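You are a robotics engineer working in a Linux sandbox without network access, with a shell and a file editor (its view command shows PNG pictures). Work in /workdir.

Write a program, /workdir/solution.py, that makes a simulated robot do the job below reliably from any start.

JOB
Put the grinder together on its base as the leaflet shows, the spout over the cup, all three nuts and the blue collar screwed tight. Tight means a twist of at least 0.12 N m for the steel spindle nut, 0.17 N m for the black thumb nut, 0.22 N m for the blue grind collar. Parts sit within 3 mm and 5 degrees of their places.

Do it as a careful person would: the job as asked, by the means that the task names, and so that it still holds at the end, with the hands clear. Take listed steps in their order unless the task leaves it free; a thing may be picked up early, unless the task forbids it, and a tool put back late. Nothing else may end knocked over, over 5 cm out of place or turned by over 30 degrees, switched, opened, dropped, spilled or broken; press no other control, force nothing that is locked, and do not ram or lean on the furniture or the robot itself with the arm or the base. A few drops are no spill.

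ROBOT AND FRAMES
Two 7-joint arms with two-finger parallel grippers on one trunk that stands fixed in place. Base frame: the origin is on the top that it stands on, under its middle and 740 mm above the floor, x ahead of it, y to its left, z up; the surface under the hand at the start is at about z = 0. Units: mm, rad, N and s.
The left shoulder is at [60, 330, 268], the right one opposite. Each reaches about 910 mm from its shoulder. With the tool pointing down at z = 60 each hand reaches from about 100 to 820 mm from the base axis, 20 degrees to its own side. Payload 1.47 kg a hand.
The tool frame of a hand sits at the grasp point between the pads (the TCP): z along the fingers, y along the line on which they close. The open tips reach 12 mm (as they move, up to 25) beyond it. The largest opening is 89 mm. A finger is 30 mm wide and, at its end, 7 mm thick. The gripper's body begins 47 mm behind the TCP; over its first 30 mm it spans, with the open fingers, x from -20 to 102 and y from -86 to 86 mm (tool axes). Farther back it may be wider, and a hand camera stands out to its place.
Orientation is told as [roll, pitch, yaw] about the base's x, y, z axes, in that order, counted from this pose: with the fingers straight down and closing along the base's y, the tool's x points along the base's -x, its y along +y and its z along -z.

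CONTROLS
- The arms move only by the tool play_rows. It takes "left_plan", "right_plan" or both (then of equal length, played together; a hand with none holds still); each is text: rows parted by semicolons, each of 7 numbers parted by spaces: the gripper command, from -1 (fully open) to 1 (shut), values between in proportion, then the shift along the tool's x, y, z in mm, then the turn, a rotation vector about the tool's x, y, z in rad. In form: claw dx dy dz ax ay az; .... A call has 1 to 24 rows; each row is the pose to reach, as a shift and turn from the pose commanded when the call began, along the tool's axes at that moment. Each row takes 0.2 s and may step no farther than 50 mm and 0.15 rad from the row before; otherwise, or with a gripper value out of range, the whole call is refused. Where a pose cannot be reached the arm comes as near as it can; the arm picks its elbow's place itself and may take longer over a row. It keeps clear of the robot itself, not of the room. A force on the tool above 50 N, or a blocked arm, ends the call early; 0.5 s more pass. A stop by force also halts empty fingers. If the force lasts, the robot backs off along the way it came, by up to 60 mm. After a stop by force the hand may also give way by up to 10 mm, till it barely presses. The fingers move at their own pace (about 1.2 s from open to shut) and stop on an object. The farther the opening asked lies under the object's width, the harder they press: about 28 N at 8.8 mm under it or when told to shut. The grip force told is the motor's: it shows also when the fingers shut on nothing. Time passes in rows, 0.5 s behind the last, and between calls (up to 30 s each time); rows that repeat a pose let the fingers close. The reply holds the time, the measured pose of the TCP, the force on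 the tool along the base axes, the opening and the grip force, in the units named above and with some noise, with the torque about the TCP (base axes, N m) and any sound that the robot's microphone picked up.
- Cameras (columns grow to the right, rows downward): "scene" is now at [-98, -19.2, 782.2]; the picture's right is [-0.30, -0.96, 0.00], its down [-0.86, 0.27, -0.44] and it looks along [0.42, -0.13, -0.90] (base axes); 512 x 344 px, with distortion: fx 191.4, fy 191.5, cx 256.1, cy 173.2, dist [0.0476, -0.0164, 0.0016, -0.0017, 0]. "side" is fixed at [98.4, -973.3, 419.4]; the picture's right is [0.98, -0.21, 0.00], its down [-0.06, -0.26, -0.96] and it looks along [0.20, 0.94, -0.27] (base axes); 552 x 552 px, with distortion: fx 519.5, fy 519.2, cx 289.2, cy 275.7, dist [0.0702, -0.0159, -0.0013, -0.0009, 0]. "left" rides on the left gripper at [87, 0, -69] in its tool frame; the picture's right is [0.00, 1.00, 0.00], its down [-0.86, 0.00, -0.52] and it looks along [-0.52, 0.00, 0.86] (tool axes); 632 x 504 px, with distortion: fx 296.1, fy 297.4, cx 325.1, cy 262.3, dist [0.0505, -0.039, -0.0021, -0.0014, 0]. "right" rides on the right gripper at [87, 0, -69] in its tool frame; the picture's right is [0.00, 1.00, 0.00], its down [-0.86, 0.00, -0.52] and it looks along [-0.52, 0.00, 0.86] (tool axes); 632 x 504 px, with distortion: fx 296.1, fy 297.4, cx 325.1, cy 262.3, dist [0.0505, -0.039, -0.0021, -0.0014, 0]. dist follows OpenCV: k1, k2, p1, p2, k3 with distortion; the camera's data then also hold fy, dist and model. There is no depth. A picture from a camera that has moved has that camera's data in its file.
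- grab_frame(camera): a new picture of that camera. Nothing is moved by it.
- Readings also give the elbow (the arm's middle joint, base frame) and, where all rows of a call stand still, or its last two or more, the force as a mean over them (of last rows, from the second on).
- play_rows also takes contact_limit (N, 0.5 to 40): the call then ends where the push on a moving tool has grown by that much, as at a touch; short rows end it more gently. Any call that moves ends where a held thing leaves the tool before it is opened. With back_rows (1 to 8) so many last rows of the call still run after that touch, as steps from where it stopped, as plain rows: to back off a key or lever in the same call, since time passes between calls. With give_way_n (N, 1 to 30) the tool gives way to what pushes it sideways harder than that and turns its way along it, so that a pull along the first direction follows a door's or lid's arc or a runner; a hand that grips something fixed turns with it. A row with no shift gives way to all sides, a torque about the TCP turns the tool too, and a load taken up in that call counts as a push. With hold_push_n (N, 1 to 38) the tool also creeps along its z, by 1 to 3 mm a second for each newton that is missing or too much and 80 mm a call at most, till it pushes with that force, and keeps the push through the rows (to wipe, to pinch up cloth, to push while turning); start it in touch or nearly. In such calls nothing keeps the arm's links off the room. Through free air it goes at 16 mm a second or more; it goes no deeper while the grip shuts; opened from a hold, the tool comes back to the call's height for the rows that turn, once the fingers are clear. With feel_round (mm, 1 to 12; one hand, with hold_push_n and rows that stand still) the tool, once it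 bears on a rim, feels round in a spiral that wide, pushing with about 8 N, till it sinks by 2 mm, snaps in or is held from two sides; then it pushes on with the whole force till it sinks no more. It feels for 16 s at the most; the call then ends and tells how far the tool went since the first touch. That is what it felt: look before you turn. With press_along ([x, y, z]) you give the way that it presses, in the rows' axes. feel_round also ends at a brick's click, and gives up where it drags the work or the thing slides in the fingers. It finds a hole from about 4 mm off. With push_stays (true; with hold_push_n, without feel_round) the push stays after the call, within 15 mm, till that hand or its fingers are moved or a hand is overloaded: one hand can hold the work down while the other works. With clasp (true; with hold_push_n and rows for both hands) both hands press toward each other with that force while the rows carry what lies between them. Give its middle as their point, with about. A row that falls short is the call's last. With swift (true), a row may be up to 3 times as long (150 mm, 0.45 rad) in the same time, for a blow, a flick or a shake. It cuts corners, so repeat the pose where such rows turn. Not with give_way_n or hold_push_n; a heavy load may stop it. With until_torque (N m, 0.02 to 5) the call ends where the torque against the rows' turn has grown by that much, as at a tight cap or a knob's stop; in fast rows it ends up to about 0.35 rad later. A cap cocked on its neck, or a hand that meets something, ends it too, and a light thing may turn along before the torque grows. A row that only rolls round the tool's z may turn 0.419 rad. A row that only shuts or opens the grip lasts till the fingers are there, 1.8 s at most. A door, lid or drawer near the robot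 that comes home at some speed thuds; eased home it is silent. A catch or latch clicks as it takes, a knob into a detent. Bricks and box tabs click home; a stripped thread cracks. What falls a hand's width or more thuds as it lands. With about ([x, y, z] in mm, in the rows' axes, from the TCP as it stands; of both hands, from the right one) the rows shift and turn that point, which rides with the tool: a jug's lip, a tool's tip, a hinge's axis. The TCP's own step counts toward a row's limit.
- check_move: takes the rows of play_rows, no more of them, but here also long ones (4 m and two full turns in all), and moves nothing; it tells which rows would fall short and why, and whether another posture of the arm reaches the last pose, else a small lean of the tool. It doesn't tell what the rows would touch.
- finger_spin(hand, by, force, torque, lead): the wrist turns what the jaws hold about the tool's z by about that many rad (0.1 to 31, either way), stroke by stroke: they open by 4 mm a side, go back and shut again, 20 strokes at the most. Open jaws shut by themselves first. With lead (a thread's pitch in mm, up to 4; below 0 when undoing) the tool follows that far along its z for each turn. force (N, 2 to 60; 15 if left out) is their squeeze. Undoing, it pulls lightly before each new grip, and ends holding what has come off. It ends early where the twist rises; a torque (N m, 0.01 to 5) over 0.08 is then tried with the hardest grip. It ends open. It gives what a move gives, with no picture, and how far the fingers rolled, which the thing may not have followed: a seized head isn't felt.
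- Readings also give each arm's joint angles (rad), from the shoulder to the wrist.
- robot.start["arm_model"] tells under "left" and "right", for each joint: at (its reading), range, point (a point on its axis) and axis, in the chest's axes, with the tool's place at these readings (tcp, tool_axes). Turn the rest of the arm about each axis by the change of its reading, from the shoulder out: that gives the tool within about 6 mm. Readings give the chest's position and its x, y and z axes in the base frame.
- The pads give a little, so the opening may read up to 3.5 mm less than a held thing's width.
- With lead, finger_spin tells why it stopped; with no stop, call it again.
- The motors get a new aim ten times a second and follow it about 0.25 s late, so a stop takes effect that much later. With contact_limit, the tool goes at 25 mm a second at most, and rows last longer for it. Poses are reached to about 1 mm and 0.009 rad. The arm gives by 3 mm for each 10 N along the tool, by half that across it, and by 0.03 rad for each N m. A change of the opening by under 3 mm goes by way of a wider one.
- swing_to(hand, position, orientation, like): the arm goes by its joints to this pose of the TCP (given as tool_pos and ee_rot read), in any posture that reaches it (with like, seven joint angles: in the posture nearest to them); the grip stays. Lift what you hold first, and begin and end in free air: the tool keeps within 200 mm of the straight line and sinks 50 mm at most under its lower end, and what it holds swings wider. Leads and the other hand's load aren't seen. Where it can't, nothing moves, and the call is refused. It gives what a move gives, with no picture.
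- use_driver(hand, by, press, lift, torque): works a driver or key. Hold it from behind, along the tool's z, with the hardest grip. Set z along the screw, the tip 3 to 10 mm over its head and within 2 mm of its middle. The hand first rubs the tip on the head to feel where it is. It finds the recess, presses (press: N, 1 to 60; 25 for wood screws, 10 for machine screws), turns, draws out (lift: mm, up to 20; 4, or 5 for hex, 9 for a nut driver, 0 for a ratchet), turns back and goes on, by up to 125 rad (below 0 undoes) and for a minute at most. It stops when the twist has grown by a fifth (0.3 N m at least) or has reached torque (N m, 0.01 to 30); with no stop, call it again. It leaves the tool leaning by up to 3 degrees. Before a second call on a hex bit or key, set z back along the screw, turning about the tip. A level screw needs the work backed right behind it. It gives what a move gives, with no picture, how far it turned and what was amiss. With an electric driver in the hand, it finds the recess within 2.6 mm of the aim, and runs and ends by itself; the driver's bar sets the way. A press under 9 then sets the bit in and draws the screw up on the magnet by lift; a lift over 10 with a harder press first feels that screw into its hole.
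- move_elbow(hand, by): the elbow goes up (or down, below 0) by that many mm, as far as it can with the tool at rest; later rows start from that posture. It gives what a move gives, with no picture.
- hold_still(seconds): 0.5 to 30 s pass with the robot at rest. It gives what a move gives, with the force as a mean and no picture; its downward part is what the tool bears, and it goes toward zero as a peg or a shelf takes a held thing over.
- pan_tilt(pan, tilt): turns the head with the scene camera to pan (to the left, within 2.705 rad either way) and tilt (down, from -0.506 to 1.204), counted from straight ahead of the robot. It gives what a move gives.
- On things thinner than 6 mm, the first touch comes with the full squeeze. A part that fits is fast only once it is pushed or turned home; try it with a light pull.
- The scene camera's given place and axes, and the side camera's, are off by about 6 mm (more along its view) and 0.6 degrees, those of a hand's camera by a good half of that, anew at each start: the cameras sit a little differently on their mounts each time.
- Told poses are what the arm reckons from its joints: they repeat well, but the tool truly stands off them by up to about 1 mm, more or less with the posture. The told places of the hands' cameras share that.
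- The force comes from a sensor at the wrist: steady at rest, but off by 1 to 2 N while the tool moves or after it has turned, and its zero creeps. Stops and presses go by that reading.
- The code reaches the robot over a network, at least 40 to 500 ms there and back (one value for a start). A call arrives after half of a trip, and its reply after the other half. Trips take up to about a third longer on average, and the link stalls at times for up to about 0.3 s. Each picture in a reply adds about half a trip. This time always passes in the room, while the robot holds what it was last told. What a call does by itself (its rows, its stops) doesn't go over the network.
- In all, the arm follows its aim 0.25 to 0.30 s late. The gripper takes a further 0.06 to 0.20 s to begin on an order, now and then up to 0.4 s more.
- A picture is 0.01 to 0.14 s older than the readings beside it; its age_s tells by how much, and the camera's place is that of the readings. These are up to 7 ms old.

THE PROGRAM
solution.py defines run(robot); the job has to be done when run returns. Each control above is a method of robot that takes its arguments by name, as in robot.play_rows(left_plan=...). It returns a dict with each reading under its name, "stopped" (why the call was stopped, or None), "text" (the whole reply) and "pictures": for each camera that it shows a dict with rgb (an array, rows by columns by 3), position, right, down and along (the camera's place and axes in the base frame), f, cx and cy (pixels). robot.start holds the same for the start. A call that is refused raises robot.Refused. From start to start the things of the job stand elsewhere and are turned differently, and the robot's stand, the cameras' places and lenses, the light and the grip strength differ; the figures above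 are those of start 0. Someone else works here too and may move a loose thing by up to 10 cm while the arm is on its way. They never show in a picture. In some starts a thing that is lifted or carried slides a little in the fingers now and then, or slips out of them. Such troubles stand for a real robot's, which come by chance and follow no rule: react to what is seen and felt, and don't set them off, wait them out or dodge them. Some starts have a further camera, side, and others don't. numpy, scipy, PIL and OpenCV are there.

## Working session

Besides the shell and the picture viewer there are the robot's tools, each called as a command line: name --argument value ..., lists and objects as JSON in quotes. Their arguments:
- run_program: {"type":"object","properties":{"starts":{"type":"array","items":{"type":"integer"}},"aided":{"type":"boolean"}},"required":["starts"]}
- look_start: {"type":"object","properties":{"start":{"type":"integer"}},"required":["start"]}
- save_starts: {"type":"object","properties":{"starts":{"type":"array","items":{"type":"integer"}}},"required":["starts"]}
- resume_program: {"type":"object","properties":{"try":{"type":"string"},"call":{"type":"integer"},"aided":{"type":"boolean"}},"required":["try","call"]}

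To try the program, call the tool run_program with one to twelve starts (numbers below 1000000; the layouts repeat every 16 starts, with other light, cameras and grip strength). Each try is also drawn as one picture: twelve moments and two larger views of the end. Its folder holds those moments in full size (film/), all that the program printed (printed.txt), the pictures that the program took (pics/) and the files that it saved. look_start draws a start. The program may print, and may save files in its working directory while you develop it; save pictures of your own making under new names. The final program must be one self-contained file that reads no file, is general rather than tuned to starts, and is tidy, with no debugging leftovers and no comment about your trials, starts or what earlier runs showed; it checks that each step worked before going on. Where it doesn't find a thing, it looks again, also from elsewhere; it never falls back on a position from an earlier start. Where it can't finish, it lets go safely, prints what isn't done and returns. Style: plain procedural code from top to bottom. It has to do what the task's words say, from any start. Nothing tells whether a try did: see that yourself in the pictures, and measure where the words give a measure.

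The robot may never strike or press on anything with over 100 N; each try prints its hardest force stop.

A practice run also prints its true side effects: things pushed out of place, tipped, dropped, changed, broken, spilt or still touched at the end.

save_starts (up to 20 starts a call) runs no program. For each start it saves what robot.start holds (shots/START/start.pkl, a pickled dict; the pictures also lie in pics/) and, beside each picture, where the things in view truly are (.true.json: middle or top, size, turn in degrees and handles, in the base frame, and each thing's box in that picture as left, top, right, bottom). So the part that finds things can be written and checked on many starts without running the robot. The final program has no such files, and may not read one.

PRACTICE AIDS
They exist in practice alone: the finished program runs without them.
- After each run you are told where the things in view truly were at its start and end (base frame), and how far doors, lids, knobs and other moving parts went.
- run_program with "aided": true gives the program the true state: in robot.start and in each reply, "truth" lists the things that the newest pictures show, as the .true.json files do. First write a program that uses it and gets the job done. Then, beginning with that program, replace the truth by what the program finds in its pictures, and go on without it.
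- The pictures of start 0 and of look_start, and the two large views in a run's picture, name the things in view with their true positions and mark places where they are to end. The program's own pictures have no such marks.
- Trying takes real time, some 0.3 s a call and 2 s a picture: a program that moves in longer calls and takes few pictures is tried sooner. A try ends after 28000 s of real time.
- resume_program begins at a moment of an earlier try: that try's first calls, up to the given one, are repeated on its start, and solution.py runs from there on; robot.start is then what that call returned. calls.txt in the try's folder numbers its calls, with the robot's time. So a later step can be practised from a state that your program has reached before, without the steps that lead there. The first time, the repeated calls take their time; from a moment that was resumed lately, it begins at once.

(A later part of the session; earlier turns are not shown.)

```bash
cd /workdir && sed -n 1,370p src/5_job.py
```

```text
# ---------------------------------------------------------------- looking

def picture(hand, tag=''):
    """A hand camera's picture, its place tied to the TCP's reading so that both share the arm's errors."""
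    raw = command('grab_frame', camera=hand)['pictures'][hand]
    keep(tag, hand, raw)  # dev
    pic = develop(raw)
    pic['eye'] = reading(hand, 'tool_pos') - pic['axes'] @ TCP_IN_CAMERA
    return remount(pic, job['mount'][hand])


def look_stance(hand, xy, yaw, z, back=LOOK_BACK):
    """A stance, at least this high, from which the camera looks steeply down on a place."""
    place = xy - back * unit(yaw)
    place = SHOULDER[hand] + max(reach_to(hand, place), 225) * unit(bearing(hand, place))
    stance = np.array([*place, z, yaw, 0])
    return at_height(stance, max(z, headroom(hand, stance)))


def find_base_roughly():
    pic = develop(job['robot'].start['pictures']['scene'])
    for pan, tilt in ((0, 1.1), (0.6, 1.0), (-0.6, 1.0), (0, 0.7), (None, None)):
        score, pose = sight_base(pic, np.array([375, 0]), 600)
        note('scene base', score, pose)  # dev
        if score > 0.45:
            return pose
        if pan is not None:
            command('pan_tilt', pan=pan, tilt=tilt)
            pic = develop(command('grab_frame', camera='scene')['pictures']['scene'])
    raise RuntimeError('the base was not found')


def fit_base(pic, spans=(4, 3, 2, 1.5, 1.5)):
    """Update the base's pose from a picture. Returns whether its outline showed there.

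    A housing in the fingers hides one edge of the box, so the studs are used as well.
    """
    edges = studded_box_edges if job['load'] and job['load']['kind'] == 'housing' else box_edges
    pose, quality = fit([pic], edges, job['base'], [3, 3, 0, 0, 0, 0.03], spans)
    note('  base', (pose - job['base'])[[0, 1, 5]] * (1, 1, 57.3), round(quality, 2))  # dev
    if quality > 0.5:
        job['base'] = pose
    return quality > 0.5


def find_base(hand):
    """Look for the base from high above the place where it was last seen."""
    for aside in (0, 1.2, -1.2):
        xy = job['base'][:2]
        travel(hand, look_stance(hand, xy, bearing(hand, xy) + aside, HIGH))
        pic = picture(hand, 'findbase')
        score, pose = sight_base(pic, xy, 240)
        note('  sight base', score, pose)  # dev
        if score > 0.3:
            before = job['base']
            job['base'] = upright(pose, 0, before[5] + wrap(2 * (pose[5] - before[5])) / 2)
            if fit_base(pic, (8, 5, 3, 2, 2)) or score > 0.55:
                return
            job['base'] = before
    raise RuntimeError('the base is not to be seen')


def calibrate(hand):
    """Find how the camera sits on its mount from two pairs of opposite views of the bare base."""
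    pics = []
    for quarter, (back, z) in enumerate(2 * [(LOOK_BACK, 215), (10, 185)]):
        yaw = bearing(hand, job['base']) + (quarter - 1.5) * np.pi / 2
        travel(hand, np.array([*job['base'][:2] - back * unit(yaw), z, yaw, 0]))
        pics.append(picture(hand, 'cal'))
    slack = [5, 5, 0, 0, 0, 0.05, 3, 3, 3, 0.01, 0.01, 0.01]
    rough = [fit(pics, box_edges, np.r_[job['base'], shift, np.zeros(3)], slack, (20, 14, 10, 7, 5, 3))[0]
             for shift in (np.zeros(3), *4 * np.eye(3), *-4 * np.eye(3))]
    numbers, quality = best(fit(pics, bare_base_edges, start, slack, (4, 3, 2, 1.5, 1.5)) for start in rough)
    note('calibrated', hand, numbers * np.r_[1, 1, 1, 1, 1, 57.3, 1, 1, 1, 1e3, 1e3, 1e3], quality)  # dev
    if quality > 0.55:
        job['base'], job['mount'][hand] = numbers[:6], numbers[6:]
    return quality > 0.55


def trust(kind, xy):
    """What a sighting counts for at a place: less by the leaflet and where it came to nothing, none out of reach."""
    behind = behind_base(with_z(xy, 0))
    in_robot = clearance(with_z(xy, 0), robot_cylinders()) < -4
    if behind > 320 or xy[0] < -20 or in_robot or reach_to(nearer_hand(xy), xy) > 780:
        return 0
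    doubts = [share for name, place, share in job['misses'] if name == kind and np.linalg.norm(place - xy) < 15]
    return np.prod(doubts) * (0.7 if behind > 200 else 1)


def fallen_sightings(pic, kind, centre, reach):
    """What may be this part, fallen on the table or on the base, where nothing else is known to be in the picture."""
    known = [part_cylinders(name, pose) for name, pose in loose_parts()
             if name != kind and merit_of(pose) > 0.8 * sure_merit(name)]
    known = np.concatenate([*known, grinder_cylinders() - (0, 0, 3, 3), robot_cylinders()])

    def open_to_view(spot):
        ray = np.linspace(spot + (0, 0, 4), pic['eye'], 80)
        return behind_base(spot) < 203 and trust(kind, spot[:2]) > 0.3 and clearance(ray, known) > 3

    on_table = likely_spots(pic, kind, centre, reach, 0)
    on_base = likely_spots(pic, kind, job['base'][:2], 100, BOX_TOP)
    on_base = on_base[(abs(to_local(job['base'], on_base)[:, :2]) < BOX_HALF).all(-1)]
    spots = [*filter(open_to_view, on_table)][:3] + [*filter(open_to_view, on_base)][:1]
    sightings = [sight_fallen([pic], kind, spot, 4) for spot in spots]
    return [(merit, kind, pose) for (merit, _, pose), spot in zip(sightings, spots)
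            if open_to_view(with_z(middle(kind, pose)[:2], spot[2]))]


def remember(sightings):
    """Weigh new sightings by their places and keep those that still count. Returns these."""
    weighed = [(merit * trust(kind, middle(kind, pose)[:2]), kind, pose) for merit, kind, pose in sightings]
    kept = [(merit, kind, pose) for merit, kind, pose in weighed if merit > 0.55 * sure_merit(kind)]
    job['sightings'] += kept
    return kept


def take_stock(pic, centre, reach):
    """Add what a picture shows about a place to the sightings; older ones in plain view count for less."""
    fixed = np.concatenate([grinder_cylinders(), robot_cylinders()])

    def in_view(kind, pose):
        radius, z = RINGS[kind][0]
        rim = to_world(pose, with_z(radius * AROUND, z))
        ray = np.linspace(rim.mean(0), pic['eye'], 50)
        return (abs(pose[:2] - centre).max() < reach - radius and clearance(np.r_[ray, [pose[:3]]], fixed) > 0
                and in_frame(pic, project(pic, rim), True).all())

    job['sightings'] = [(merit * (0.8 if in_view(kind, pose) else 1), kind, pose)
                        for merit, kind, pose in job['sightings']]
    standing = sight_parts(pic, dict.fromkeys(job['loose']), centre, reach)
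    fresh = remember([(merit, kind, pose) for merit, kind, pose in standing if in_view(kind, pose)])
    for kind in job['fallen'].intersection(job['loose']):
        fresh += remember(fallen_sightings(pic, kind, centre, reach))
    return fresh


def merit_of(pose):
    return next(merit for merit, _, sighted in job['sightings'] if sighted is pose)


def sure_merit(kind):
    """A sighting this good is no chance likeness. The clear hopper never shows well."""
    return 0.24 if kind == 'hopper' else 0.4


def forget(xy, within):
    job['sightings'] = [(merit, kind, pose) for merit, kind, pose in job['sightings'] if apart(kind, pose, xy) > within]


def look_round(hand, stance):
    job['opening'][hand] = OPEN
    travel(hand, stance)
    pic = picture(hand, 'survey')
    take_stock(pic, pic['eye'][:2] + 0.4 * pic['eye'][2] * pic['axes'][:2, 2], 440)


def views(hand, listed):
    """The listed survey views, drawn in or left out where they would come near the leaflet or the wall."""
    stances = []
    for inward, reach, tilt in listed:
        while reach > 250 and behind_base(high_stance(hand, inward, reach + CAMERA_OUT)[:3]) > 270:
            reach -= 20
        if clear_of_wall(hand, inward, reach):
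            stances.append(high_stance(hand, inward, reach, tilt))
    return stances


def look_over(xy):
    """Take stock of the table round a place from high above it."""
    hand = nearer_hand(xy)
    tilt = 0.3 * (reach_to(hand, xy) > 400)
    inward = min(INWARD[hand] * bearing(hand, xy), FARTHEST_IN)
    take_turn(hand)
    for stance in views(hand, [(inward, np.clip(reach_to(hand, xy) + 20 - 250 * tilt, 250, 560), tilt)]):
        look_round(hand, stance)


def places_of(kind, share=0.0):
    """The poses of the loose parts of a kind that were seen with this share of a sure merit."""
    return [pose for name, pose in loose_parts() if name == kind and merit_of(pose) > share * sure_merit(kind)]


def search(kind, near):
    """Look for a part from one view after another, the nearest to a place first, till it is fairly seen."""
    for hand in sorted(SHOULDER, key=lambda hand: reach_to(hand, near)):
        for stance in sorted(views(hand, SURVEY + MORE_VIEWS), key=lambda view: np.linalg.norm(view[:2] - near)):
            if places_of(kind, 0.8):
                return
            take_turn(hand)
            look_round(hand, stance)


def whereabouts(kind, near):
    """Where a loose part is believed to be. One that is not seen standing anywhere may have fallen."""
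    for _ in range(2):
        if kind in job['fallen'] or not places_of(kind):
            search(kind, near)
        if places_of(kind):
            return min(places_of(kind, 0.7) or places_of(kind), key=lambda pose: apart(kind, pose, near))
        job['fallen'].add(kind)
    raise RuntimeError(f'the {kind} was not found')


# ---------------------------------------------------------------- picking up

def hold_on(kind, pose, yaw):
    """The width of a part where a hand with this bearing takes it, and the place for the fingers' lowest point."""
    if not toppled(pose):
        return GRIP[kind][0], pose[:3] + (0, 0, GRIP[kind][1])
    across = unit(yaw + np.pi / 2)
    sides = hull(kind, pose)[:, :2] @ across
    band = to_world(pose, (0, 0, np.mean([z for r, z in OUTLINE[kind] if r == radius_of(kind)])))
    band[:2] += across * ((sides.min() + sides.max()) / 2 - band[:2] @ across)
    width = 2 * radius_of(kind) if kind == 'housing' else np.ptp(sides)
    return width, with_z(band[:2], max(band[2] - 9, lowest(kind, pose) + 2))


def opening_for(kind, pose, yaw=0.0):
    """Close by an arm's foot the fingers have to open wide, to pass on either side of it."""
    return OPEN if reach_to(nearer_hand(pose), pose) < 112 else min(hold_on(kind, pose, yaw)[0] + 16, OPEN)


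def grip_stance(kind, pose, yaw, tilt):
    """The stance that puts the pads on a part.

    A hand that tilts takes it near the fingertips' lower corner, and the sweeper's thin rim by the very corner.
    """
    width, place = hold_on(kind, pose, yaw)
    side = np.sign(tilt) or int(toppled(pose))
    short = 1.5 if kind == 'sweeper' and tilt else 6
    stance = np.array([*place[:2] - short * side * np.cos(2 * tilt) * unit(yaw), place[2] - abs(side), yaw, tilt])
    stance[:3] -= tool_axes(stance) @ (-15 * side, 0, tip_length(width))
    return stance


def clear_of_foot(hand, kind, grip):
    """A grip drawn out till the shut fingers miss the arm's foot, and lowered to make up for it."""
    drawn = out_to(hand, grip, NEAREST_GRIP)
    spare = max(hand_points(grip, GRIP[kind][0])[:, 2].min() - 1, 0)
    return at_height(drawn, grip[2] - min(np.linalg.norm(drawn - grip) * abs(np.tan(grip[4])), spare))


def bite(kind, pose, grip):
    """How much of a part's height, over its middle, lies between the pads."""
    top = with_z(middle(kind, pose)[:2], hull(kind, pose)[:, 2].max())
    return (tip_length(GRIP[kind][0]) - (top - grip[:3]) @ tool_axes(grip)[:, 2]) / np.cos(grip[4])


def within_tilts(tilt):
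    return np.clip(tilt, min(TILTS), max(TILTS))


def level_tilt(kind, pose, grip):
    """The tilt to which the hand has to go from this grip to stand the part upright. Held by its ends, it cannot."""
    axis = axes_of(pose)[:, 2]
    if abs(axis[:2] @ unit(grip[3] + np.pi / 2)) > 0.1:
        return None
    lean = np.arctan2(axis[:2] @ unit(grip[3]) + 1e-6, axis[2])
    if kind in TURNED_OVER_BY_HALVES and abs(lean) > 2.6:
        lean = lean % (2 * np.pi) - TURNED_OVER_BY_HALVES[kind]
    return grip[4] + (lean % np.pi if kind in EITHER_WAY_UP and lean < -1 else lean)


def grips_for(hand, kind, pose):
    """Grips on a part, the best first. Room counts, and a plumb hand, though near its own foot it has to tilt."""
    xy = middle(kind, pose)[:2]
    around, out = obstacles(xy), bearing(hand, xy)
    around = around[around[:, 3] > lowest(kind, pose) + 2]
    liked = pose[5] if kind == 'housing' else out + 0.5 * wrap(job['base'][5] - out)
    rolls = np.arange(-3, 3.01, 0.2)
    if abs(np.sin(pose[4])) > 0.1:
        rolls = wrap(pose[5] - out + np.pi / 2 * np.arange(0, 4, 1 + (kind == 'housing'))).clip(-3.04, 3.04)
    tipping = np.arctan2(2 * max(r for r, z in OUTLINE[kind] if z == 0), height_of(kind))
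    rights_itself = 0 if kind in TURNED_OVER_BY_HALVES else tipping / 2
    floor, options = max(lowest(kind, pose) - 1, 0), []
    for tilt in TILTS:
        for roll in rolls:
            grip = clear_of_foot(hand, kind, grip_stance(kind, pose, out + roll, tilt))
            points = hand_points(grip, opening_for(kind, pose, grip[3]))
            level, room = level_tilt(kind, pose, grip), clearance(points, around)
            free = room > -7 and points[:, 2].min() > floor and not near_wall(points)
            if free and wrist_reach(hand, grip) > NEAREST_WRIST:
                merit = min(room, 14) + 8 * min(room, 0) - 2 * abs(wrap(out + roll - liked))
                if reach_to(hand, grip) < NEAREST_GRIP + 5:
                    merit -= 40 * abs(np.sin(roll)) + 10 * max(4 - bite(kind, pose, grip), 0)
                merit += 0.2 * np.clip((points[:, 2] - leaflet_height(points)).min(), -50, 30)
                merit -= 12 * abs(tilt) + 8 * (tilt != 0)
                merit -= 55 if level is None else 55 * max(abs(level - within_tilts(level)) - rights_itself, 0)
                merit -= sum(8 + 20 * (abs(wrap(failed[3] - grip[3])) < 0.5) for failed in job['failed_grips']
                             if failed[4] == tilt and np.linalg.norm((failed - grip)[:2]) < 40)
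                options.append((merit, grip))
    return ranked(options)


def close_look(hand, kind, pose, yaws, back):
    """A picture from over a part, at the first bearing that has room, and higher where the arm cannot come in."""
    xy, top = middle(kind, pose)[:2], hull(kind, pose)[:, 2].max()
    for yaw in [*yaws, *bearing(hand, xy) + np.array([0, 0.7, -0.7, 1.4, -1.4])]:
        stance = look_stance(hand, xy, yaw, top + 85, back)
        points = hand_points(stance, OPEN)
        if clearance(points, robot_cylinders()) > 10 and not near_wall(points):
            break
    aside = np.linalg.norm(stance[:2] + CAMERA_OUT * unit(stance[3]) - xy) + radius_of(kind)
    stance[2] = max(stance[2], top + 1.5 * aside - 60)
    travel(hand, stance)
    if tidy_elbow(hand):
        travel(hand, stance)
    return picture(hand, 'close ' + kind)


def examine(hand, kind, pose, pic):
    """How a fallen part lies, from a picture of it and two more of its ends, or None if it is not that part."""
    place = middle(kind, pose)
    for _ in range(2):
        yaw = pose[5] if on_its_side(pose) else bearing(hand, place) + np.pi / 2
        pics = [pic] + [close_look(hand, kind, pose, yaw + end + np.array([0, 0.6, -0.6]), 0) for end in (0, np.pi)]
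        merit, _, pose = sight_fallen(pics, kind, with_z(place[:2], BOX_TOP * (place[2] > BOX_TOP)), 8)
        note('  examined', round(merit, 2), middle(kind, pose), 'lean', round(pose[4] * 57.3), 'lowest', round(lowest(kind, pose), 1))  # dev
        if merit < 0.7 * sure_merit(kind) or not on_its_side(pose) or abs(np.sin(pose[5] - yaw)) < 0.5:
            break
    if 'truth' in job: note('    truth', [(t['centre'], t['tilt']) for t in job['truth'] if t['name'].startswith(NAME[kind])])  # dev
    rivals = [merit_of(other) for name, other in loose_parts() if name != kind and apart(name, other, place[:2]) < 12]
    if merit < max([0.95 * sure_merit(kind), *rivals]) or lowest(kind, pose) < -5:
        return None
    if kind == 'cup' and on_its_side(pose):
        pose = dark_end_as_mouth(pics, pose)
    forget(place[:2], 20)
    pose[2] -= lowest(kind, pose) * (lowest(kind, pose) < 2)
    job['sightings'].append((max(merit, sure_merit(kind) + 0.1), kind, pose))
    return pose


def approach(kind):
    """Bring a hand over a loose part and see it from close by. Returns the hand, the part's pose and a grip."""
    near = job['base'][:2]
    for _ in range(20):
        pose = whereabouts(kind, near)
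        near = middle(kind, pose)[:2]
        hand = nearer_hand(near)
        take_turn(hand)
        job['opening'][hand] = OPEN if kind in job['fallen'] else opening_for(kind, pose)
        pic = close_look(hand, kind, pose, [grip[3] for grip in grips_for(hand, kind, pose) if grip[4] == 0], LOOK_BACK)
        forget(near, 20)
        fresh = take_stock(pic, near, 150)
        note('  close', near, [(round(m, 2), k, (middle(k, p)[:2] - near).round(1).tolist(), round(p[2]), round(p[4] * 57.3)) for m, k, p in sorted(fresh, key=lambda s: -s[0]) if np.linalg.norm(p[:2] - near) < 30 or k == kind][:4])  # dev
        if kind in job['fallen']:
            seen = [(place, merit) for merit, name, place in fresh if name == kind and apart(kind, place, near) < 60]
            pose = examine(hand, kind, best([(pose, 0), *seen])[0], pic)
        else:
            seen = [place for place in places_of(kind, 0.7) if any(place is sighting[2] for sighting in fresh)]
            pose = min(seen, key=lambda place: apart(kind, place, near), default=None)
            if pose is not None and apart(kind, pose, near) > 8:
                near = middle(kind, pose)[:2]
                continue
        grip = None if pose is None else first_in_reach(hand, grips_for(hand, kind, pose))
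        if grip is not None:
            note('  grip', kind, hand, 'r', round(reach_to(hand, pose)), 'roll', round(wrap(grip[3] - bearing(hand, pose)), 1), 'tilt', grip[4], 'room', round(clearance(hand_points(grip, opening_for(kind, pose, grip[3])), obstacles(middle(kind, pose)[:2]))))  # dev
            return hand, pose, grip
        job['misses'].append((kind, near, 0.6))
        forget(near, 20)
        look_over(near)
    raise RuntimeError(f'the {kind} could not be made out or reached')


def load_pose():
    """Where the part in the fingers is, by the arm's readings."""
    load = job['load']
    position, axes = tool_now(load['hand'])
```

```bash
cd /workdir && sed -n 371,730p src/5_job.py; cat src/9_dev.py; cat build.py ed.py
```

```text
    foot = position + axes @ load['foot']
    return upright(foot, foot[2], stance_now(load['hand'])[3] + load['turned'])


def load_stance(xy, z, yaw, tilt=0.0):
    """The stance that puts the foot of the part in the fingers at this place."""
    stance = np.array([*xy, z, yaw, tilt])
    stance[:3] -= tool_axes(stance) @ job['load']['foot']
    return stance


def pattern(pic, pixels):
    """The fine run of the edges at each set of pixels, as unit vectors that can be compared."""
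    field = edge_field(pic['image'], pic['grain'])
    values = sample(dict(image=field - cv2.GaussianBlur(field, (0, 0), 5)), pixels).reshape(len(pixels), -1)
    return values / np.linalg.norm(values, axis=1, keepdims=True)


def follow_slide(pic):
    """Measure how far the held part has slid since it was gripped. Returns whether it is still held well."""
    load = job['load']
    likeness = pattern(pic, load['pixels']) @ load['pattern']
    slide = SLIDES[likeness.argmax()]
    note('  slid', slide, round(likeness.max(), 2), 'next', round(likeness[abs(SLIDES - slide) > 2].max(), 2), reading(load['hand'], 'finger_gap'))  # dev
    if likeness.max() < 0.13:
        return False
    load['foot'] = load['gripped'] + slide * load['down']
    return height_of(load['kind']) - GRIP[load['kind']][1] - slide > 2.5


def holding():
    return -8 < reading(job['load']['hand'], 'finger_gap') - job['load']['width'] < 5


def grasp(hand, kind, pose, grip):
    """Come down on a part and shut the fingers. Returns whether it is in them."""
    width = hold_on(kind, pose, grip[3])[0]
    job['opening'][hand] = opening = opening_for(kind, pose, grip[3])
    depth = tip_length(width) - ((hull(kind, pose) - grip[:3]) @ tool_axes(grip)[:, 2]).min()
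    descend(hand, drawn_back(grip, depth + 10))
    for _ in range(2):
        if 2.5 < np.linalg.norm((stance_now(hand) - grip)[:3]) < depth + 20:
            lower(hand, grip)
    slack = [2, 2, 0, 0, 0, 0.05 * (kind == 'housing' or toppled(pose))]
    seen, quality = fit_part([picture(hand, 'low ' + kind)], kind, pose, slack, (6, 4, 2, 2))
    position, axes = tool_now(hand)
    note('  low', (pose[:3] - position) @ axes, 'dz', round(position[2] - grip[2], 1), 'shift', (seen - pose)[:3] @ axes, round(quality, 2))  # dev
    there = quality > 0.6 * sure_merit(kind) and np.linalg.norm((seen - pose)[:2]) < 4
    if position[2] > grip[2] + 2 + 3 * toppled(pose) or not (there or toppled(pose)):
        return False
    set_fingers(hand, 0)
    gap = reading(hand, 'finger_gap')
    if (toppled(pose) or grip[4]) and gap > 3:
        width = gap + 2
    if not -8 < gap - width < 5:
        note('  gap', gap)  # dev
        set_fingers(hand, opening)
        job['misses'].append((kind, middle(kind, pose)[:2], 0.85))
        return False
    pic = picture(hand, 'shut ' + kind)
    position, axes = tool_now(hand)
    foot = (pose[:3] - position) @ axes * (1, toppled(pose), 1)
    seen, quality = fit_part([pic], kind, np.r_[position + axes @ foot, pose[3:]], slack, (4, 3, 2, 1.5))
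    note('  shut', reading(hand, 'finger_gap'), foot, 'shift', (seen[:3] - position) @ axes - foot, round((seen[5] - pose[5]) * 57.3, 1), round(quality, 2))  # dev
    shift = (seen[:3] - position) @ axes - foot
    foot[0] += shift[0] * (1.6 < abs(shift[0]) < 4)
    pixels = project(pic, to_world(seen, skin(kind, to_local(seen, pic['eye']))) - SLIDES[:, None, None] * (0, 0, 1))
    job['load'] = dict(hand=hand, kind=kind, width=width, taken=pose, level=level_tilt(kind, pose, grip),
                       foot=foot, gripped=foot, shape=(hull(kind, pose) - pose[:3]) @ axes, down=-axes[2],
                       turned=seen[5] - stance_now(hand)[3], pixels=np.float32(pixels),
                       pattern=pattern(pic, pixels[SLIDES == 0])[0])
    forget(middle(kind, pose)[:2], radius_of(kind) + 10)
    job['loose'].remove(kind)
    return True


def release():
    width = job['load']['width']
    set_fingers(job['load']['hand'], min(width + (5 if width < 15 else 12), OPEN))


def let_go():
    release()
    job['load'] = None


def free_places(hand, tilt):
    """Stances at this tilt that stand the part in the fingers on a free piece of the table, the best first."""
    now, around, options = stance_now(hand), obstacles(), []
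    rolled = wrap(now[3] - bearing(hand, now))
    for spot in to_world(job['base'], with_z(grid((-50, 0), 400, 30), 0)).reshape(-1, 3):
        if -230 < behind_base(spot) < 130 and spot[0] > 100 and reach_to(hand, spot) < 520:
            for roll in (0, -1.2, 1.2, -2, 2, -2.9, 2.9) if tilt else (0,):
                stance = load_stance(spot[:2], 0, bearing(hand, spot) + roll, tilt)
                if reach_to(nearer_hand(spot), spot) > 260 and 230 < wrist_reach(hand, stance) < 600:
                    points = np.concatenate([hand_points(stance, job['load']['width'] + 12), load_points(stance)])
                    lift = np.array([0, 0, -points[:, 2].min()])
                    room = min(clearance(points + lift, around), clearance(load_points(stance), around) - 15,
                               (points[:, 2] + lift[2] - leaflet_height(points)).min())
                    effort = 0.03 * np.linalg.norm(spot[:2] - now[:2]) + 2 * abs(roll - rolled)
                    options.append((min(room, 18) - effort, at_height(stance, stance[2] + lift[2])))
    return ranked(options)


def set_down():
    """Stand the part in the fingers on the table, as nearly upright as the hand can turn it."""
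    hand = job['load']['hand']
    stances = free_places(hand, within_tilts(job['load']['level'] or 0))
    for _ in range(3):
        stance = first_in_reach(hand, stances)
        if stance is None or not holding():
            break
        travel(hand, at_height(stance, headroom(hand, stance)))
        for _ in range(2):
            if holding() and stance_now(hand)[2] > stance[2] + 2:
                lower(hand, at_height(stance, stance[2] - 1))
        note('  set down', stance, stance_now(hand) - stance, reading(hand, 'finger_gap'))  # dev
        if stance_now(hand)[2] < stance[2] + 15:
            break
        stances = [other for other in stances if np.linalg.norm((other - stance)[:2]) > 70]
    give_up_load()


def give_up_load():
    """Open the fingers and count the part as loose again. One that has left them is looked for along its way."""
    kind, taken, held = job['load']['kind'], job['load']['taken'], holding()
    xy = load_points(stance_now(job['load']['hand'])).mean(0)[:2]
    let_go()
    job['loose'].append(kind)
    if toppled(taken) or not held:
        job['fallen'].add(kind)
    if held:
        job['sightings'].append((1.0, kind, upright(xy, 0, taken[5])))
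    else:
        note('  LOST', kind, 'between', taken[:2], xy)  # dev
        job['sightings'] = [(merit, name, pose) for merit, name, pose in job['sightings']
                            if name != kind or (kind == 'thumb nut' and merit > sure_merit(kind))]
        for share in (0.2, 0.8):
            look_over(taken[:2] + share * (xy - taken[:2]))


def pick_up(kind):
    for _ in range(10):
        hand, pose, grip = approach(kind)
        if not grasp(hand, kind, pose, grip):
            job['failed_grips'].append(grip)
            continue
        job['failed_grips'].clear()
        if grip[4] == 0 and not toppled(pose):
            return hand
        set_down()
    raise RuntimeError(f'the {kind} could not be picked up')


# ---------------------------------------------------------------- fitting on

def seat_xy(seat):
    return to_world(job['base'], (*seat, 0))[:2]


def work_yaw(kind):
    """The camera points to the back of the base, but away from the box where the cup goes in."""
    return job['base'][5] + np.pi * (kind == 'cup')


def look_at_base(hand, kind, seat, tag):
    """A picture from above a seat in which the base has been measured, or None if the load was lost on the way."""
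    for _ in range(3):
        stance = look_stance(hand, seat_xy(seat), work_yaw(kind), 215)
        if job['load'] and kind != 'cup':
            stance[:2] = seat_xy(seat)
            stance[2] = max(215, headroom(hand, stance))
        travel(hand, stance)
        if job['load'] and not holding():
            return None
        pic = picture(hand, tag + kind)
        if fit_base(pic):
            return pic
        find_base(hand)
    raise RuntimeError('the base cannot be measured')


def fitted_offset(pic, kind, seat, z):
    """How far a picture shows a fitted part from its seat, and how clearly."""
    expected = upright(seat_xy(seat), z, job['base'][5])
    pose, quality = fit_part([pic], kind, expected, [1.5, 1.5, 0, 0, 0, 0.03 * (kind == 'housing')], (4, 3, 2, 1.5))
    return pose[:2] - expected[:2], quality


def insert(hand, xy, yaw, entry, rest):
    """Lower the held part onto its seat, feeling for the way in if it catches. Returns whether it rests there."""
    kind = job['load']['kind']
    travel(hand, load_stance(xy, entry + 6, yaw))
    if not (holding() and follow_slide(picture(hand, 'above ' + kind))):
        return False
    for _ in range(3):
        if np.linalg.norm(load_pose()[:2] - xy) > 0.3:
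            follow(hand, [load_stance(xy, entry + 3, yaw)])
    note('  above', load_pose()[:2] - xy, wrap(stance_now(hand)[3] - yaw) * 57.3)  # dev
    for attempt in range(4):
        if attempt == 2:
            stay(hand, hold_push_n=8, feel_round=4)
            xy = load_pose()[:2]
        else:
            lower(hand, load_stance(xy, rest - 1.5, yaw), 4 + attempt)
        note('  insert', attempt, load_pose()[:3] - (*xy, rest), reading(hand, 'force'))  # dev
        if load_pose()[2] > rest + 2 and holding():
            follow_slide(picture(hand, 'caught ' + kind))
        if load_pose()[2] < rest + 2 or not holding():
            return holding()
    return False


def regain(hand, xy, rest):
    """Feel for a part that has left the fingers right over its seat. Returns whether it is held again there."""
    if np.linalg.norm(load_pose()[:2] - xy) > 6:
        return False
    job['load']['foot'] = job['load']['gripped']
    release()
    stance = load_stance(xy, rest, stance_now(hand)[3])
    follow(hand, [at_height(stance, stance_now(hand)[2])])
    lower(hand, stance)
    set_fingers(hand, 0)
    note('  regain', load_pose()[:3] - (*xy, rest), reading(hand, 'finger_gap'))  # dev
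    return load_pose()[2] < rest + 2 and holding()


def twist_borne(hand, kind, enough):
    """Turn a nut on in small steps with the hardest grip. Returns the highest twist felt, stopping at enough."""
    zero, twist = reading(hand, 'torque')[2], 0.0
    set_fingers(hand, 0)
    felt = []  # dev
    for _ in range(24):
        play(hand, 2 * [(0, 0, 0, 0, 0, 0.004 + 18 / GRIP[kind][0] ** 2)])
        twist = max(twist, reading(hand, 'torque')[2] - zero)
        felt.append(round(reading(hand, 'torque')[2] - zero, 2))  # dev
        if twist >= enough:
            break
    set_fingers(hand, GRIP[kind][0] + 10)
    note('  twist', felt, 'zero', zero, reading(hand, 'torque')[2])  # dev
    return twist


def screw_home(hand, kind):
    pitch, home, wanted = THREAD[kind]
    start, rolled = load_pose(), 0.0
    needed = 2 * np.pi * (start[2] - home) / pitch
    for _ in range(8):
        reply = command('finger_spin', hand=hand, by=float(np.clip(needed + 8 - rolled, 6, 31)), force=20,
                        torque=1.4 * wanted, lead=pitch)
        rolled += abs(reply.get('fingers rolled', 0))
        job['opening'][hand] = GRIP[kind][0] + 10
        note('  spin', reply.get('fingers rolled'), reply.get('strokes'), 'foot', load_pose()[:3] - start[:3], 'left', needed - rolled, stance_now(hand)[4], reading(hand, 'joint angles'))  # dev
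        if 'nothing' in (reply['stopped'] or ''):
            raise RuntimeError(f'the {kind} has not taken its thread')
        roll = -INWARD[hand] * reading(hand, 'joint angles')[6]
        follow(hand, [load_stance(start[:2], np.interp(rolled, (0, needed), (start[2], home)),
                                  stance_now(hand)[3] + max(-1.8 - roll, 0))])
        if reply['stopped']:
            twist = twist_borne(hand, kind, 1.2 * wanted)
            if twist >= 1.2 * wanted:
                print(f'the {kind} bears a twist of {twist:.2f} N m')
                return
        if rolled > needed + 25:
            break
    raise RuntimeError(f'the {kind} does not come tight')


def aim_at(pic, seat, host):
    """The place of a seat. One inside a fitted part lies where the picture shows that part."""
    if not host:
        return seat_xy(seat)
    offset, quality = fitted_offset(pic, *next(part for part in job['fitted'] if part[0] == host))
    note('  host', offset, round(quality, 2))  # dev
    return seat_xy(seat) + 0.8 * offset * (quality > 0.6 * sure_merit(host))


def bring_to_seat(kind, seat, entry, rest, host):
    """Fetch a part and lower it onto its seat. Returns the hand that still holds it there."""
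    for _ in range(8):
        hand = job['load']['hand'] if job['load'] else pick_up(kind)
        pic = look_at_base(hand, kind, (0, 0), 'over ')
        if pic is None:
            seated = False
        elif follow_slide(pic):
            yaw = job['base'][5] - job['load']['turned'] if kind == 'housing' else work_yaw(kind)
            seated = insert(hand, aim_at(pic, seat, host), yaw, entry, rest)
        else:
            note('  SLID')  # dev
            set_down()
            continue
        if seated or not holding() and regain(hand, seat_xy(seat), rest):
            return hand
        if not holding():
            give_up_load()
    raise RuntimeError(f'the {kind} does not go onto its seat')


def fit_on(kind, seat, entry, rest, host):
    note('STEP', kind)  # dev
    hand = bring_to_seat(kind, seat, entry, rest, host)
    try:
        if kind in THREAD:
            screw_home(hand, kind)
            rest = THREAD[kind][1]
    finally:
        let_go()
        job['fitted'].append((kind, seat, rest))
    offset, quality = fitted_offset(look_at_base(hand, kind, seat, 'placed '), kind, seat, rest)
    note('  placed', offset, round(quality, 2))  # dev
    if np.linalg.norm(offset) > 3 or quality < 0.5 * sure_merit(kind):
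        raise RuntimeError(f'the {kind} is not seen on its seat')


# ---------------------------------------------------------------- the job

def get_ready():
    """Find the base, calibrate both hand cameras on it and survey the table."""
    job['base'] = find_base_roughly()
    if not swing('left', parking('left')):
        park('left')
    swing('right', high_stance('right', bearing('right', job['base']), 320))
    for hand in ('right', 'left'):
        take_turn(hand)
        for _ in range(3):
            find_base(hand)
            if calibrate(hand):
                break
        else:
            raise RuntimeError(f'the {hand} camera cannot be calibrated')
        for stance in views(hand, SURVEY):
            look_round(hand, stance)
    note('stock', [(kind, pose[:2].round().tolist(), round(next(m for m, k, p in job['sightings'] if p is pose), 2)) for kind, pose in loose_parts()])  # dev


def withdraw():
    if job['load']:
        set_down()
    for hand in sorted(SHOULDER, key=lambda hand: np.linalg.norm(stance_now(hand)[:2] - job['base'][:2])):
        park(hand)


def run(robot):
    job.update(robot=robot, readings=robot.start, base=None, load=None, loose=[step[0] for step in STEPS],
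               fitted=[], fallen=set(), sightings=[], misses=[], failed_grips=[],
               opening=dict.fromkeys(SHOULDER, OPEN), mount={hand: np.zeros(6) for hand in SHOULDER})
    done = 0
    try:
        get_ready()
        for step in STEPS[:LAST]:
            fit_on(*step)
            done += 1
        print('the grinder is put together')
    except (RuntimeError, robot.Refused) as trouble:
        print(f'stopped: {trouble}; not done:', ', '.join(step[0] for step in STEPS[done:]))
    try:
        if job['base'] is not None:
            withdraw()
    except (RuntimeError, robot.Refused) as trouble:
        print('the hands could not be withdrawn:', trouble)


import pickle, time
np.set_printoptions(precision=2, suppress=True, linewidth=250, legacy='1.25')
T0 = time.time()


def note(*words):
    print(f"[{job['readings']['clock']:.0f}]", *words, file=open("notes.txt", "a"), flush=True)


def keep(tag, hand, raw):
    job['shots'] = job.get('shots', 0) + 1
    state = {k: v for k, v in job.items() if k not in ('robot', 'readings', 'sightings')}
    if state['load']: state['load'] = {k: v for k, v in state['load'].items() if k not in ('pixels', 'pattern')}
    state['readings'] = {k: v for k, v in job['readings'].items() if k not in ('pictures', 'arm_model')}
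    pickle.dump((tag, hand, dict(raw), state), open(f"s{job['shots']:03d}_{tag.replace(' ', '_')}.pkl", 'wb'))
import sys,re
src=''.join(open(f'/workdir/src/{f}.py').read() for f in('1_head','2_vision','3_find','4_room','5_job'))
if sys.argv[1]=='final':
    src=''.join(l for l in src.splitlines(True) if not l.rstrip().endswith('# dev')).replace('STEPS[:LAST]','STEPS')
    src=re.sub(r"picture\(hand, (?:'[a-z ]*'|tag)(?: \+ kind)?\)","picture(hand)",src).replace("def picture(hand, tag='')","def picture(hand)")
    src=re.sub(r", '(over|placed) '\)",")",src).replace("seat, tag):","seat):")
else: src+=open('/workdir/src/9_dev.py').read()+f'\nLAST = {sys.argv[1]}\n'
open('/workdir/solution.py','w').write(src); compile(src,'s','exec'); print(len(src.splitlines()),'lines')
import re
def sub(path, old, new):
    path='/workdir/src/'+path+'.py'
    s=open(path).read(); assert s.count(old)==1,(path,old[:60],s.count(old)); open(path,'w').write(s.replace(old,new))
def subfn(path,name,new):
    path='/workdir/src/'+path+'.py'
    s=open(path).read(); m=re.search(rf'^def {name}\(.*?(?=^\n\n(?:def |# ---)|\Z)',s,re.S|re.M); assert m,name
    open(path,'w').write(s[:m.start()]+new.strip('\n')+'\n'+s[m.end():])
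```

```bash
cd /workdir && cat src/2_vision.py; cat t_al2.py
```

```text
# ---------------------------------------------------------------- geometry

def unit(angle):
    return np.stack([np.cos(angle), np.sin(angle)], -1)


def wrap(angle):
    return (angle + np.pi) % (2 * np.pi) - np.pi


def heading(vector):
    return np.arctan2(vector[1], vector[0])


def turn(rotation_vector):
    return cv2.Rodrigues(np.array(rotation_vector, float))[0]


def with_z(xy, z):
    xy = np.asarray(xy, float)
    return np.concatenate([xy, np.broadcast_to(z, xy.shape[:-1])[..., None]], -1)


def upright(xy, z=0.0, yaw=0.0):
    """A pose is a thing's foot, its lean about x and about y, and then its yaw."""
    return np.array([xy[0], xy[1], z, 0, 0, yaw])


def axes_of(pose):
    return turn((0, 0, pose[5])) @ turn((pose[3], pose[4], 0))


def to_world(pose, points):
    return np.asarray(points) @ axes_of(pose).T + pose[:3]


def to_local(pose, points):
    return (np.asarray(points) - pose[:3]) @ axes_of(pose)


def grid(centre, reach, cell):
    steps = cell * np.arange(-int(reach / cell), int(reach / cell) + 1)
    return np.stack(np.meshgrid(centre[0] + steps, centre[1] + steps), -1)


def radius_of(kind):
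    return max(OUTLINE[kind])[0]


def height_of(kind):
    return max(z for _, z in OUTLINE[kind])


def middle(kind, pose):
    return to_world(pose, (0, 0, height_of(kind) / 2))


def apart(kind, pose, xy):
    return np.linalg.norm(middle(kind, pose)[:2] - xy)


def hull(kind, pose):
    """Points round the rims of a part, and at the tips of the housing's wings and spout."""
    points = [with_z(r * AROUND[::3], z) for r, z in OUTLINE[kind] if r > 6]
    if kind == 'housing':
        points += [[(x, side * y, 0) for side in (-1, 1)] for x, y in ((13, 79), (-13, 79), (-76, 11), (-52, 11))]
    return to_world(pose, np.concatenate(points))


def lowest(kind, pose):
    return hull(kind, pose)[:, 2].min()


def toppled(pose):
    return abs(pose[4]) > 0.1


def on_its_side(pose):
    return abs(np.sin(pose[4])) > 0.5


def resting(kind, place, lean, yaw):
    """The pose of a part that rests at this lean with its middle over the place."""
    pose = np.array([0, 0, 0, 0, lean, yaw], float)
    pose[:3] = place - with_z(middle(kind, pose)[:2], lowest(kind, pose))
    return pose


# ---------------------------------------------------------------- pictures

def develop(raw):
    """Undistort a picture and note its grain and its camera."""
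    lens = np.array([[raw['f'], 0, raw['cx']], [0, raw['fy'], raw['cy']], [0, 0, 1]])
    maps = cv2.initUndistortRectifyMap(lens, np.array(raw['dist'], float), None, lens,
                                       raw['rgb'].shape[1::-1], cv2.CV_32FC1)
    image = cv2.remap(raw['rgb'], *maps, cv2.INTER_CUBIC, borderMode=cv2.BORDER_REPLICATE)
    rows = image[::7].astype(np.float32)
    grain = np.median(np.linalg.norm(rows[:, 2:] - rows[:, :-2], axis=-1))
    axes = Rotation.from_matrix(np.c_[raw['right'], raw['down'], raw['along']]).as_matrix()
    return dict(image=image, grain=max(grain, 1.5), lens=lens, axes=axes, eye=np.array(raw['position'], float))


def remount(pic, mount):
    """The same picture with its camera shifted and turned along its own axes."""
    return dict(pic, eye=pic['eye'] + pic['axes'] @ mount[:3], axes=pic['axes'] @ turn(mount[3:]))


def project(pic, points):
    rays = (points - pic['eye']) @ pic['axes'] @ pic['lens'].T
    return rays[..., :2] / np.maximum(rays[..., 2:], 1e-3)


def in_frame(pic, pixels, above_fingers=False):
    rows, columns = pic['image'].shape[:2]
    if above_fingers:
        rows = pic['lens'][1, 2] + 0.15 * pic['lens'][1, 1]
    return (pixels > 5).all(-1) & (pixels[..., 0] < columns - 6) & (pixels[..., 1] < rows - 6)


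def sample(pic, pixels):
    flat = pixels.reshape(len(pixels), -1, 2).astype(np.float32)
    colours = cv2.remap(pic['image'].astype(np.float32), flat, None, cv2.INTER_CUBIC,
                        borderMode=cv2.BORDER_REPLICATE)
    return colours.reshape(*pixels.shape[:-1], -1)


def plan_view(pic, cells, z):
    """The picture laid on the level plane at height z, one pixel for each cell of a grid."""
    cell = cells[0, 1, 0] - cells[0, 0, 0]
    plane = np.c_[[cell, 0, 0], [0, cell, 0], with_z(cells[0, 0], z) - pic['eye']]
    view = cv2.warpPerspective(pic['image'], pic['lens'] @ pic['axes'].T @ plane, cells.shape[1::-1],
                               flags=cv2.INTER_CUBIC | cv2.WARP_INVERSE_MAP, borderMode=cv2.BORDER_REPLICATE)
    return view.astype(np.float32)


def edge_field(view, grain):
    """Which way the edges run at each pixel: the cosine and the sine of twice their normal's angle."""
    view = cv2.GaussianBlur(np.float32(view), (0, 0), 0.7)
    dx, dy = (cv2.Sobel(view, -1, *order, scale=1 / 8) for order in ((1, 0), (0, 1)))
    xx, yy, xy = (cv2.GaussianBlur((a * b).sum(-1), (0, 0), 0.6) for a, b in ((dx, dx), (dy, dy), (dx, dy)))
    return np.dstack([xx - yy, 2 * xy]) / np.float32(xx + yy + (0.25 * grain) ** 2)[..., None]


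# ---------------------------------------------------------------- edge models
# An edge model takes the camera's place in the thing's own frame and gives
# curves of CURVE points each, and which of those points can be seen.

CURVE = 48
AROUND = unit(np.linspace(0, 2 * np.pi, CURVE, endpoint=False))


def unhidden(kind, curves, eye):
    """Which points the round body of this kind does not hide from the eye."""
    if kind == 'hopper':
        return np.ones(curves.shape[:-1], bool)
    solid = np.zeros((640, 160), np.uint8)
    cv2.fillPoly(solid, [np.int32(np.round((np.array(OUTLINE[kind]) + (0, 2)) * 4))], 1)
    solid = cv2.erode(solid, np.ones((3, 3), np.uint8))
    rays = eye - curves
    rays /= np.linalg.norm(rays, axis=-1, keepdims=True)
    path = curves[..., None, :] + rays[..., None, :] * np.geomspace(0.8, 70, 32)[:, None]
    column = np.minimum(np.hypot(path[..., 0], path[..., 1]) * 4 + 0.5, 159).astype(int)
    row = np.clip((path[..., 2] + 2) * 4 + 0.5, 0, 639).astype(int)
    return ~solid[row, column].any(-1)


def skin(kind, eye):
    """Points along and beside those rims of a part that the eye sees."""
    corners = np.array(OUTLINE[kind], float)
    section = [corner + step * unit(heading(neighbour - corner)) for shift in (-1, 1) for step in (0.3, 1, 1.7)
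               for corner, neighbour in zip(corners, np.roll(corners, shift, 0))]
    points = np.concatenate([with_z(r * unit(np.arange(0, 2 * np.pi, 1 / r)), z) for r, z in section if r > 2])
    return points[unhidden(kind, points, eye)]


def round_edges(kind, eye):
    corners = OUTLINE[kind]
    curves = [with_z(r * AROUND, z) for r, z in dict.fromkeys(corners) if r > 0]
    distance = np.hypot(*eye[:2])
    for (r, low), (r_high, high) in zip(corners, corners[1:]):
        if high - low > 6 and r > 0:
            grazing = (r + (r_high - r) * (eye[2] - low) / (high - low)) / (distance + 1e-6)
            for side in (-1, 1) if abs(grazing) < 0.8 else ():
                way = unit(heading(eye) + side * np.arccos(grazing))
                curves.append(np.linspace(with_z(r * way, low + 1), with_z(r_high * way, high - 1), CURVE))
    curves = np.array(curves)
    return curves, unhidden(kind, curves, eye)


def part_edges(kind, eye):
    curves, seen = round_edges(kind, eye)
    if kind != 'housing':
        return curves, seen
    wings = []
    for side in (-1, 1):
        wings.append(with_z(3.5 * AROUND + (0, side * STUD_OFFSET), 6))
        wings.append(np.linspace((-11, side * 79, 6), (11, side * 79, 6), CURVE))
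        wings += [np.linspace((x, side * 34, 6), (x, side * 77, 6), CURVE) for x in (-13, 13)]
    wings = np.array(wings)
    return np.concatenate([curves, wings]), np.concatenate([seen, unhidden(kind, wings, eye)])


def box_edges(eye):
    """The outline of the base's rounded top, as seen from above it."""
    curves, seen = [], []
    for across in (0, 1):
        for side in (-1, 1):
            centre = np.array([BOX_HALF[across], BOX_TOP]) - BOX_ROUND
            sight = np.array([side * eye[across], eye[2]]) - centre
            out, z = centre + BOX_ROUND * unit(heading(sight) - np.pi / 2)
            line = np.zeros((CURVE, 3))
            line[:, across] = side * out
            line[:, 1 - across] = np.linspace(-1, 1, CURVE) * (BOX_HALF[1 - across] - 8)
            line[:, 2] = z
            curves.append(line)
            seen.append(np.full(CURVE, sight[0] < BOX_ROUND - 2))
    return np.array(curves), np.array(seen)


def joined(*pieces):
    return tuple(np.concatenate(piece) for piece in zip(*pieces))


def studded_box_edges(eye):
    pieces = [box_edges(eye)]
    for side in (-1, 1):
        place = np.array([0, side * STUD_OFFSET, 0])
        curves, seen = round_edges('stud', eye - place)
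        pieces.append((curves + place, seen))
    return joined(*pieces)


def bare_base_edges(eye):
    return joined(studded_box_edges(eye), round_edges('spindle', eye))


# ---------------------------------------------------------------- fitting

def nearest_edges(pic, pixels, span):
    """For each point of the curves: the normal, the offset to the edge along it, and the edge's clarity."""
    along = np.gradient(pixels, axis=1)
    spacing = np.linalg.norm(along, axis=-1) + 1e-9
    along /= spacing[..., None]
    normal = along[..., ::-1] * (1, -1)
    steps = np.arange(-span - 1.5, span + 1.6, 0.5)
    across = pixels[..., None, :] + steps[:, None] * normal[..., None, :]
    colours = sum(sample(pic, across + k * along[..., None, :]) for k in (-1.2, 0, 1.2)) / 3
    colours = uniform_filter1d(colours, 3, axis=1)
    slope = np.linalg.norm(colours[..., 3:, :] - colours[..., :-3, :], axis=-1)
    steps = steps[3:] - 0.75
    before, here, after = slope[..., :-2], slope[..., 1:-1], slope[..., 2:]
    offsets = steps[1:-1] + 0.25 * np.clip((after - before) / np.maximum(2 * here - before - after, 1e-6), -1, 1)
    merit = here * ((here >= before) & (here >= after)) * np.exp(-(offsets / span) ** 2)
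    best = merit.argmax(-1)[..., None]
    strength = np.take_along_axis(here * (merit > 0), best, -1)[..., 0] / pic['grain']
    clarity = strength ** 2 / (strength ** 2 + 1.5 ** 2)
    return normal, np.take_along_axis(offsets, best, -1)[..., 0], clarity, np.minimum(spacing, 4) ** 0.5


def fit(pics, model, start, slack, spans=(3, 2, 1.5, 1.5)):
    """Move an edge model onto the edges in the pictures.

    start is a pose, or a pose followed by a change of the camera's mount; slack
    is how far each of its numbers may be off. Returns the fitted numbers and
    the share of the model that lies on clear edges.
    """
    def pixels_at(pic, curves, numbers):
        return project(remount(pic, numbers[6:]) if len(numbers) > 6 else pic, to_world(numbers, curves))

    nudges = np.diag(slack)[np.flatnonzero(slack)].astype(float)
    change = np.zeros(len(nudges))
    for span in spans:
        numbers = start + change @ nudges
        rows = []
        for pic in pics:
            curves, seen = model(to_local(numbers, pic['eye']))
            pixels = pixels_at(pic, curves, numbers)
            seen = seen & in_frame(pic, pixels)
            normal, offset, clarity, length = nearest_edges(pic, pixels, span)
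            slopes = [((pixels_at(pic, curves, numbers + 0.01 * nudge) - pixels) * normal).sum(-1) * 100
                      for nudge in nudges]
            rows.append(np.stack([offset, clarity, length, *slopes], -1)[seen])
        rows = np.concatenate(rows)
        if len(rows) < 20:
            return start, 0.0
        offset, clarity, length, slopes = *rows[:, :3].T, rows[:, 3:]
        miss = offset
        for scale in span * np.array([1, 0.6, 0.4, 0.3, 0.3]):
            weighted = slopes.T * (clarity * length / (1 + (miss / scale) ** 2) ** 2)
            step = np.linalg.solve(weighted @ slopes + np.eye(len(change)), weighted @ offset - change)
            miss = offset - slopes @ step
        change += step
    return start + change @ nudges, np.average(clarity * np.exp(-(miss / 0.9) ** 2), weights=length)


def best(fits):
    return max(fits, key=lambda fitted: fitted[1])


def fit_part(pics, kind, start, slack, spans=(3, 2, 1.5, 1.5)):
    return fit(pics, lambda eye: part_edges(kind, eye), start, slack, spans)
from t_al import *
R=pickle.load(open('allot.pkl','rb'))
for boost in ({},{'sweeper':1.25},{'sweeper':1.25,'cone':1.04},{'sweeper':1.35,'cone':1.07}):
    print(boost); margins=[]
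    for run,S,state in R:
        job.clear(); job.update(state); job['sightings']=[(m*boost.get(k,1),k,p) for m,k,p in S]
        T=layout(int(run.split('start')[1])); L=loose_parts(); bad=[]
        for k,c in T:
            own=max([m for m,kk,p in job['sightings'] if kk==k and apart(kk,p,c)<15],default=0)
            riv=max([(m,kk) for m,kk,p in job['sightings'] if kk!=k and apart(kk,p,c)<20],default=(0,''))
            far=max([m for m,kk,p in job['sightings'] if kk==k and all(apart(kk,p,cc)>40 for _,cc in T)],default=0)
            margins.append((round(own-riv[0],2),k,riv[1],run[-2:])); margins.append((round(own-far,2),k,'far',run[-2:]))
            if not any(kk==k and apart(kk,p,c)<15 for kk,p in L): bad.append((k,round(own,2),round(riv[0],2),riv[1],round(far,2)))
        if bad: print('  ',run,bad)
    print('  ',[tuple(map(str,m)) for m in sorted(margins)[:16]])
```

```bash
cd /workdir && cat t_al.py dr.py; ls runs | tail -40; du -sh runs; df -h /workdir | tail -1; cat t_moved.py
```

```text
from dr import *
import json,sys
from multiprocessing import Pool
def layout(s):
    T={}
    for f in glob.glob(f'shots/{s%16}/pics/*.true.json'):
        d=json.load(open(f)); d=d if isinstance(d,list) else d.get('things',d.get('truth'))
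        for t in d: T[(t['name'],round(t['centre'][0]/20),round(t['centre'][1]/20))]=t
    return [(KIND[t['name']],np.array(t['centre'][:2])) for t in T.values() if t['name'] in KIND]
def one(run):
    S=[]
    for p in sorted(glob.glob(f'runs/{run}/s0[01]*_*.pkl')):
        if 'close' in p: break
        if 'survey' not in p: continue
        hand,pic=shot(p); job['sightings']=S; job.setdefault('misses',[]); job['misses']=[]
        take_stock(pic, pic['eye'][:2] + 0.4 * pic['eye'][2] * pic['axes'][:2, 2], 440); S=job['sightings']
    return run,S,dict(job)
if __name__=='__main__':
    runs=[r[5:] for r in sorted(glob.glob('runs/025_*')+glob.glob('runs/031_*')+glob.glob('runs/022_*'))]
    with Pool(6) as P: R=P.map(one,runs)
    pickle.dump(R,open('allot.pkl','wb'))
# dev env for looking at pictures dumped by a run
from dv import *
import dv
G=dv.__dict__
for f in('4_room','5_job'): exec(open(f'/workdir/src/{f}.py').read(),G)
def note(*w): print(*w)
G['note']=note
globals().update({k:v for k,v in G.items() if not k.startswith('__')})
def shot(path):
    tag,hand,raw,state=pickle.load(open(path,'rb')); job.clear(); job.update(state); job['sightings']=[]
    pic=develop(raw); pic['eye']=reading(hand,'tool_pos')-pic['axes']@TCP_IN_CAMERA
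    return hand,remount(pic,job['mount'][hand])
def shots(run,pat='*'): return sorted(glob.glob(f'/workdir/runs/{run}/s[0-9]*_{pat}.pkl'))
def save(ims,cols,name='a'):
    h=max(i.shape[0] for i in ims); w=max(i.shape[1] for i in ims); rows=-(-len(ims)//cols)
    out=np.zeros((rows*h,cols*w,3),'uint8')
    for k,i in enumerate(ims): out[k//cols*h:k//cols*h+i.shape[0],k%cols*w:k%cols*w+i.shape[1]]=i
    cv2.imwrite(f'/workdir/v/{name}.png',out)
023_start0
023_start10
023_start12
023_start13
023_start2
023_start5
024_start0
024_start1
024_start10
024_start5
024_start6
025_start48
025_start49
025_start50
025_start51
025_start52
025_start53
025_start55
025_start57
025_start59
025_start60
025_start61
025_start63
026_start52
027_start52
028_start52
029_start49
030_start49
031_start64
031_start65
031_start66
031_start67
031_start68
031_start69
031_start70
031_start71
031_start72
031_start73
031_start74
031_start78
16G	runs
/dev/vda        252G   17G   65G  21% /
from dr import *
import re,json,sys
NAME={v:k for k,v in KIND.items()}
def layout(s):
    T={}
    for f in glob.glob(f'shots/{s%16}/pics/*.true.json'):
        d=json.load(open(f)); d=d if isinstance(d,list) else d.get('things',d.get('truth'))
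        for t in d: T[(t['name'],round(t['centre'][0]/20),round(t['centre'][1]/20))]=t
    return list(T.values())
n=0
for run in sorted(glob.glob('runs/'+sys.argv[1]+'_*')):
    if not os.path.exists(run+'/notes.txt'): continue
    txt=open(run+'/notes.txt').read()
    if 'STEP' not in txt or 'DROP' in txt: continue
    s=int(run.split('start')[1].split('_')[0]); T=layout(s); near=None; lost=set(); seen=set(); ev=[]
    for l in txt.split('\n'):
        m=re.search(r'close \[\s*(\S+)\s+(\S+)\s*\]',l)
        if m: near=np.array([float(m[1]),float(m[2])])
        m=re.search(r'LOST (.*) between',l)
        if m: lost.add(m[1]); ev.append('LOST '+m[1])
        m=re.search(r'set down',l)
        if m: lost.add(kind)
        m=re.search(r'grip (.*) (left|right) r (\d+)',l)
        if m:
            kind=m[1]; C=[np.array(t['centre'][:2]) for t in T if t['name']==NAME[kind]]
            if kind in lost or not C or near is None: continue
            c=min(C,key=lambda c:np.linalg.norm(c-near)); d=np.linalg.norm(c-near)
            if d>28 and kind not in seen: seen.add(kind); ev.append(f'{kind} moved {d:.0f} r {reach_to(m[2],c):.0f}->{m[3]}')
    n+=1; print(run[5:],txt.count('STEP'),ev)
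```

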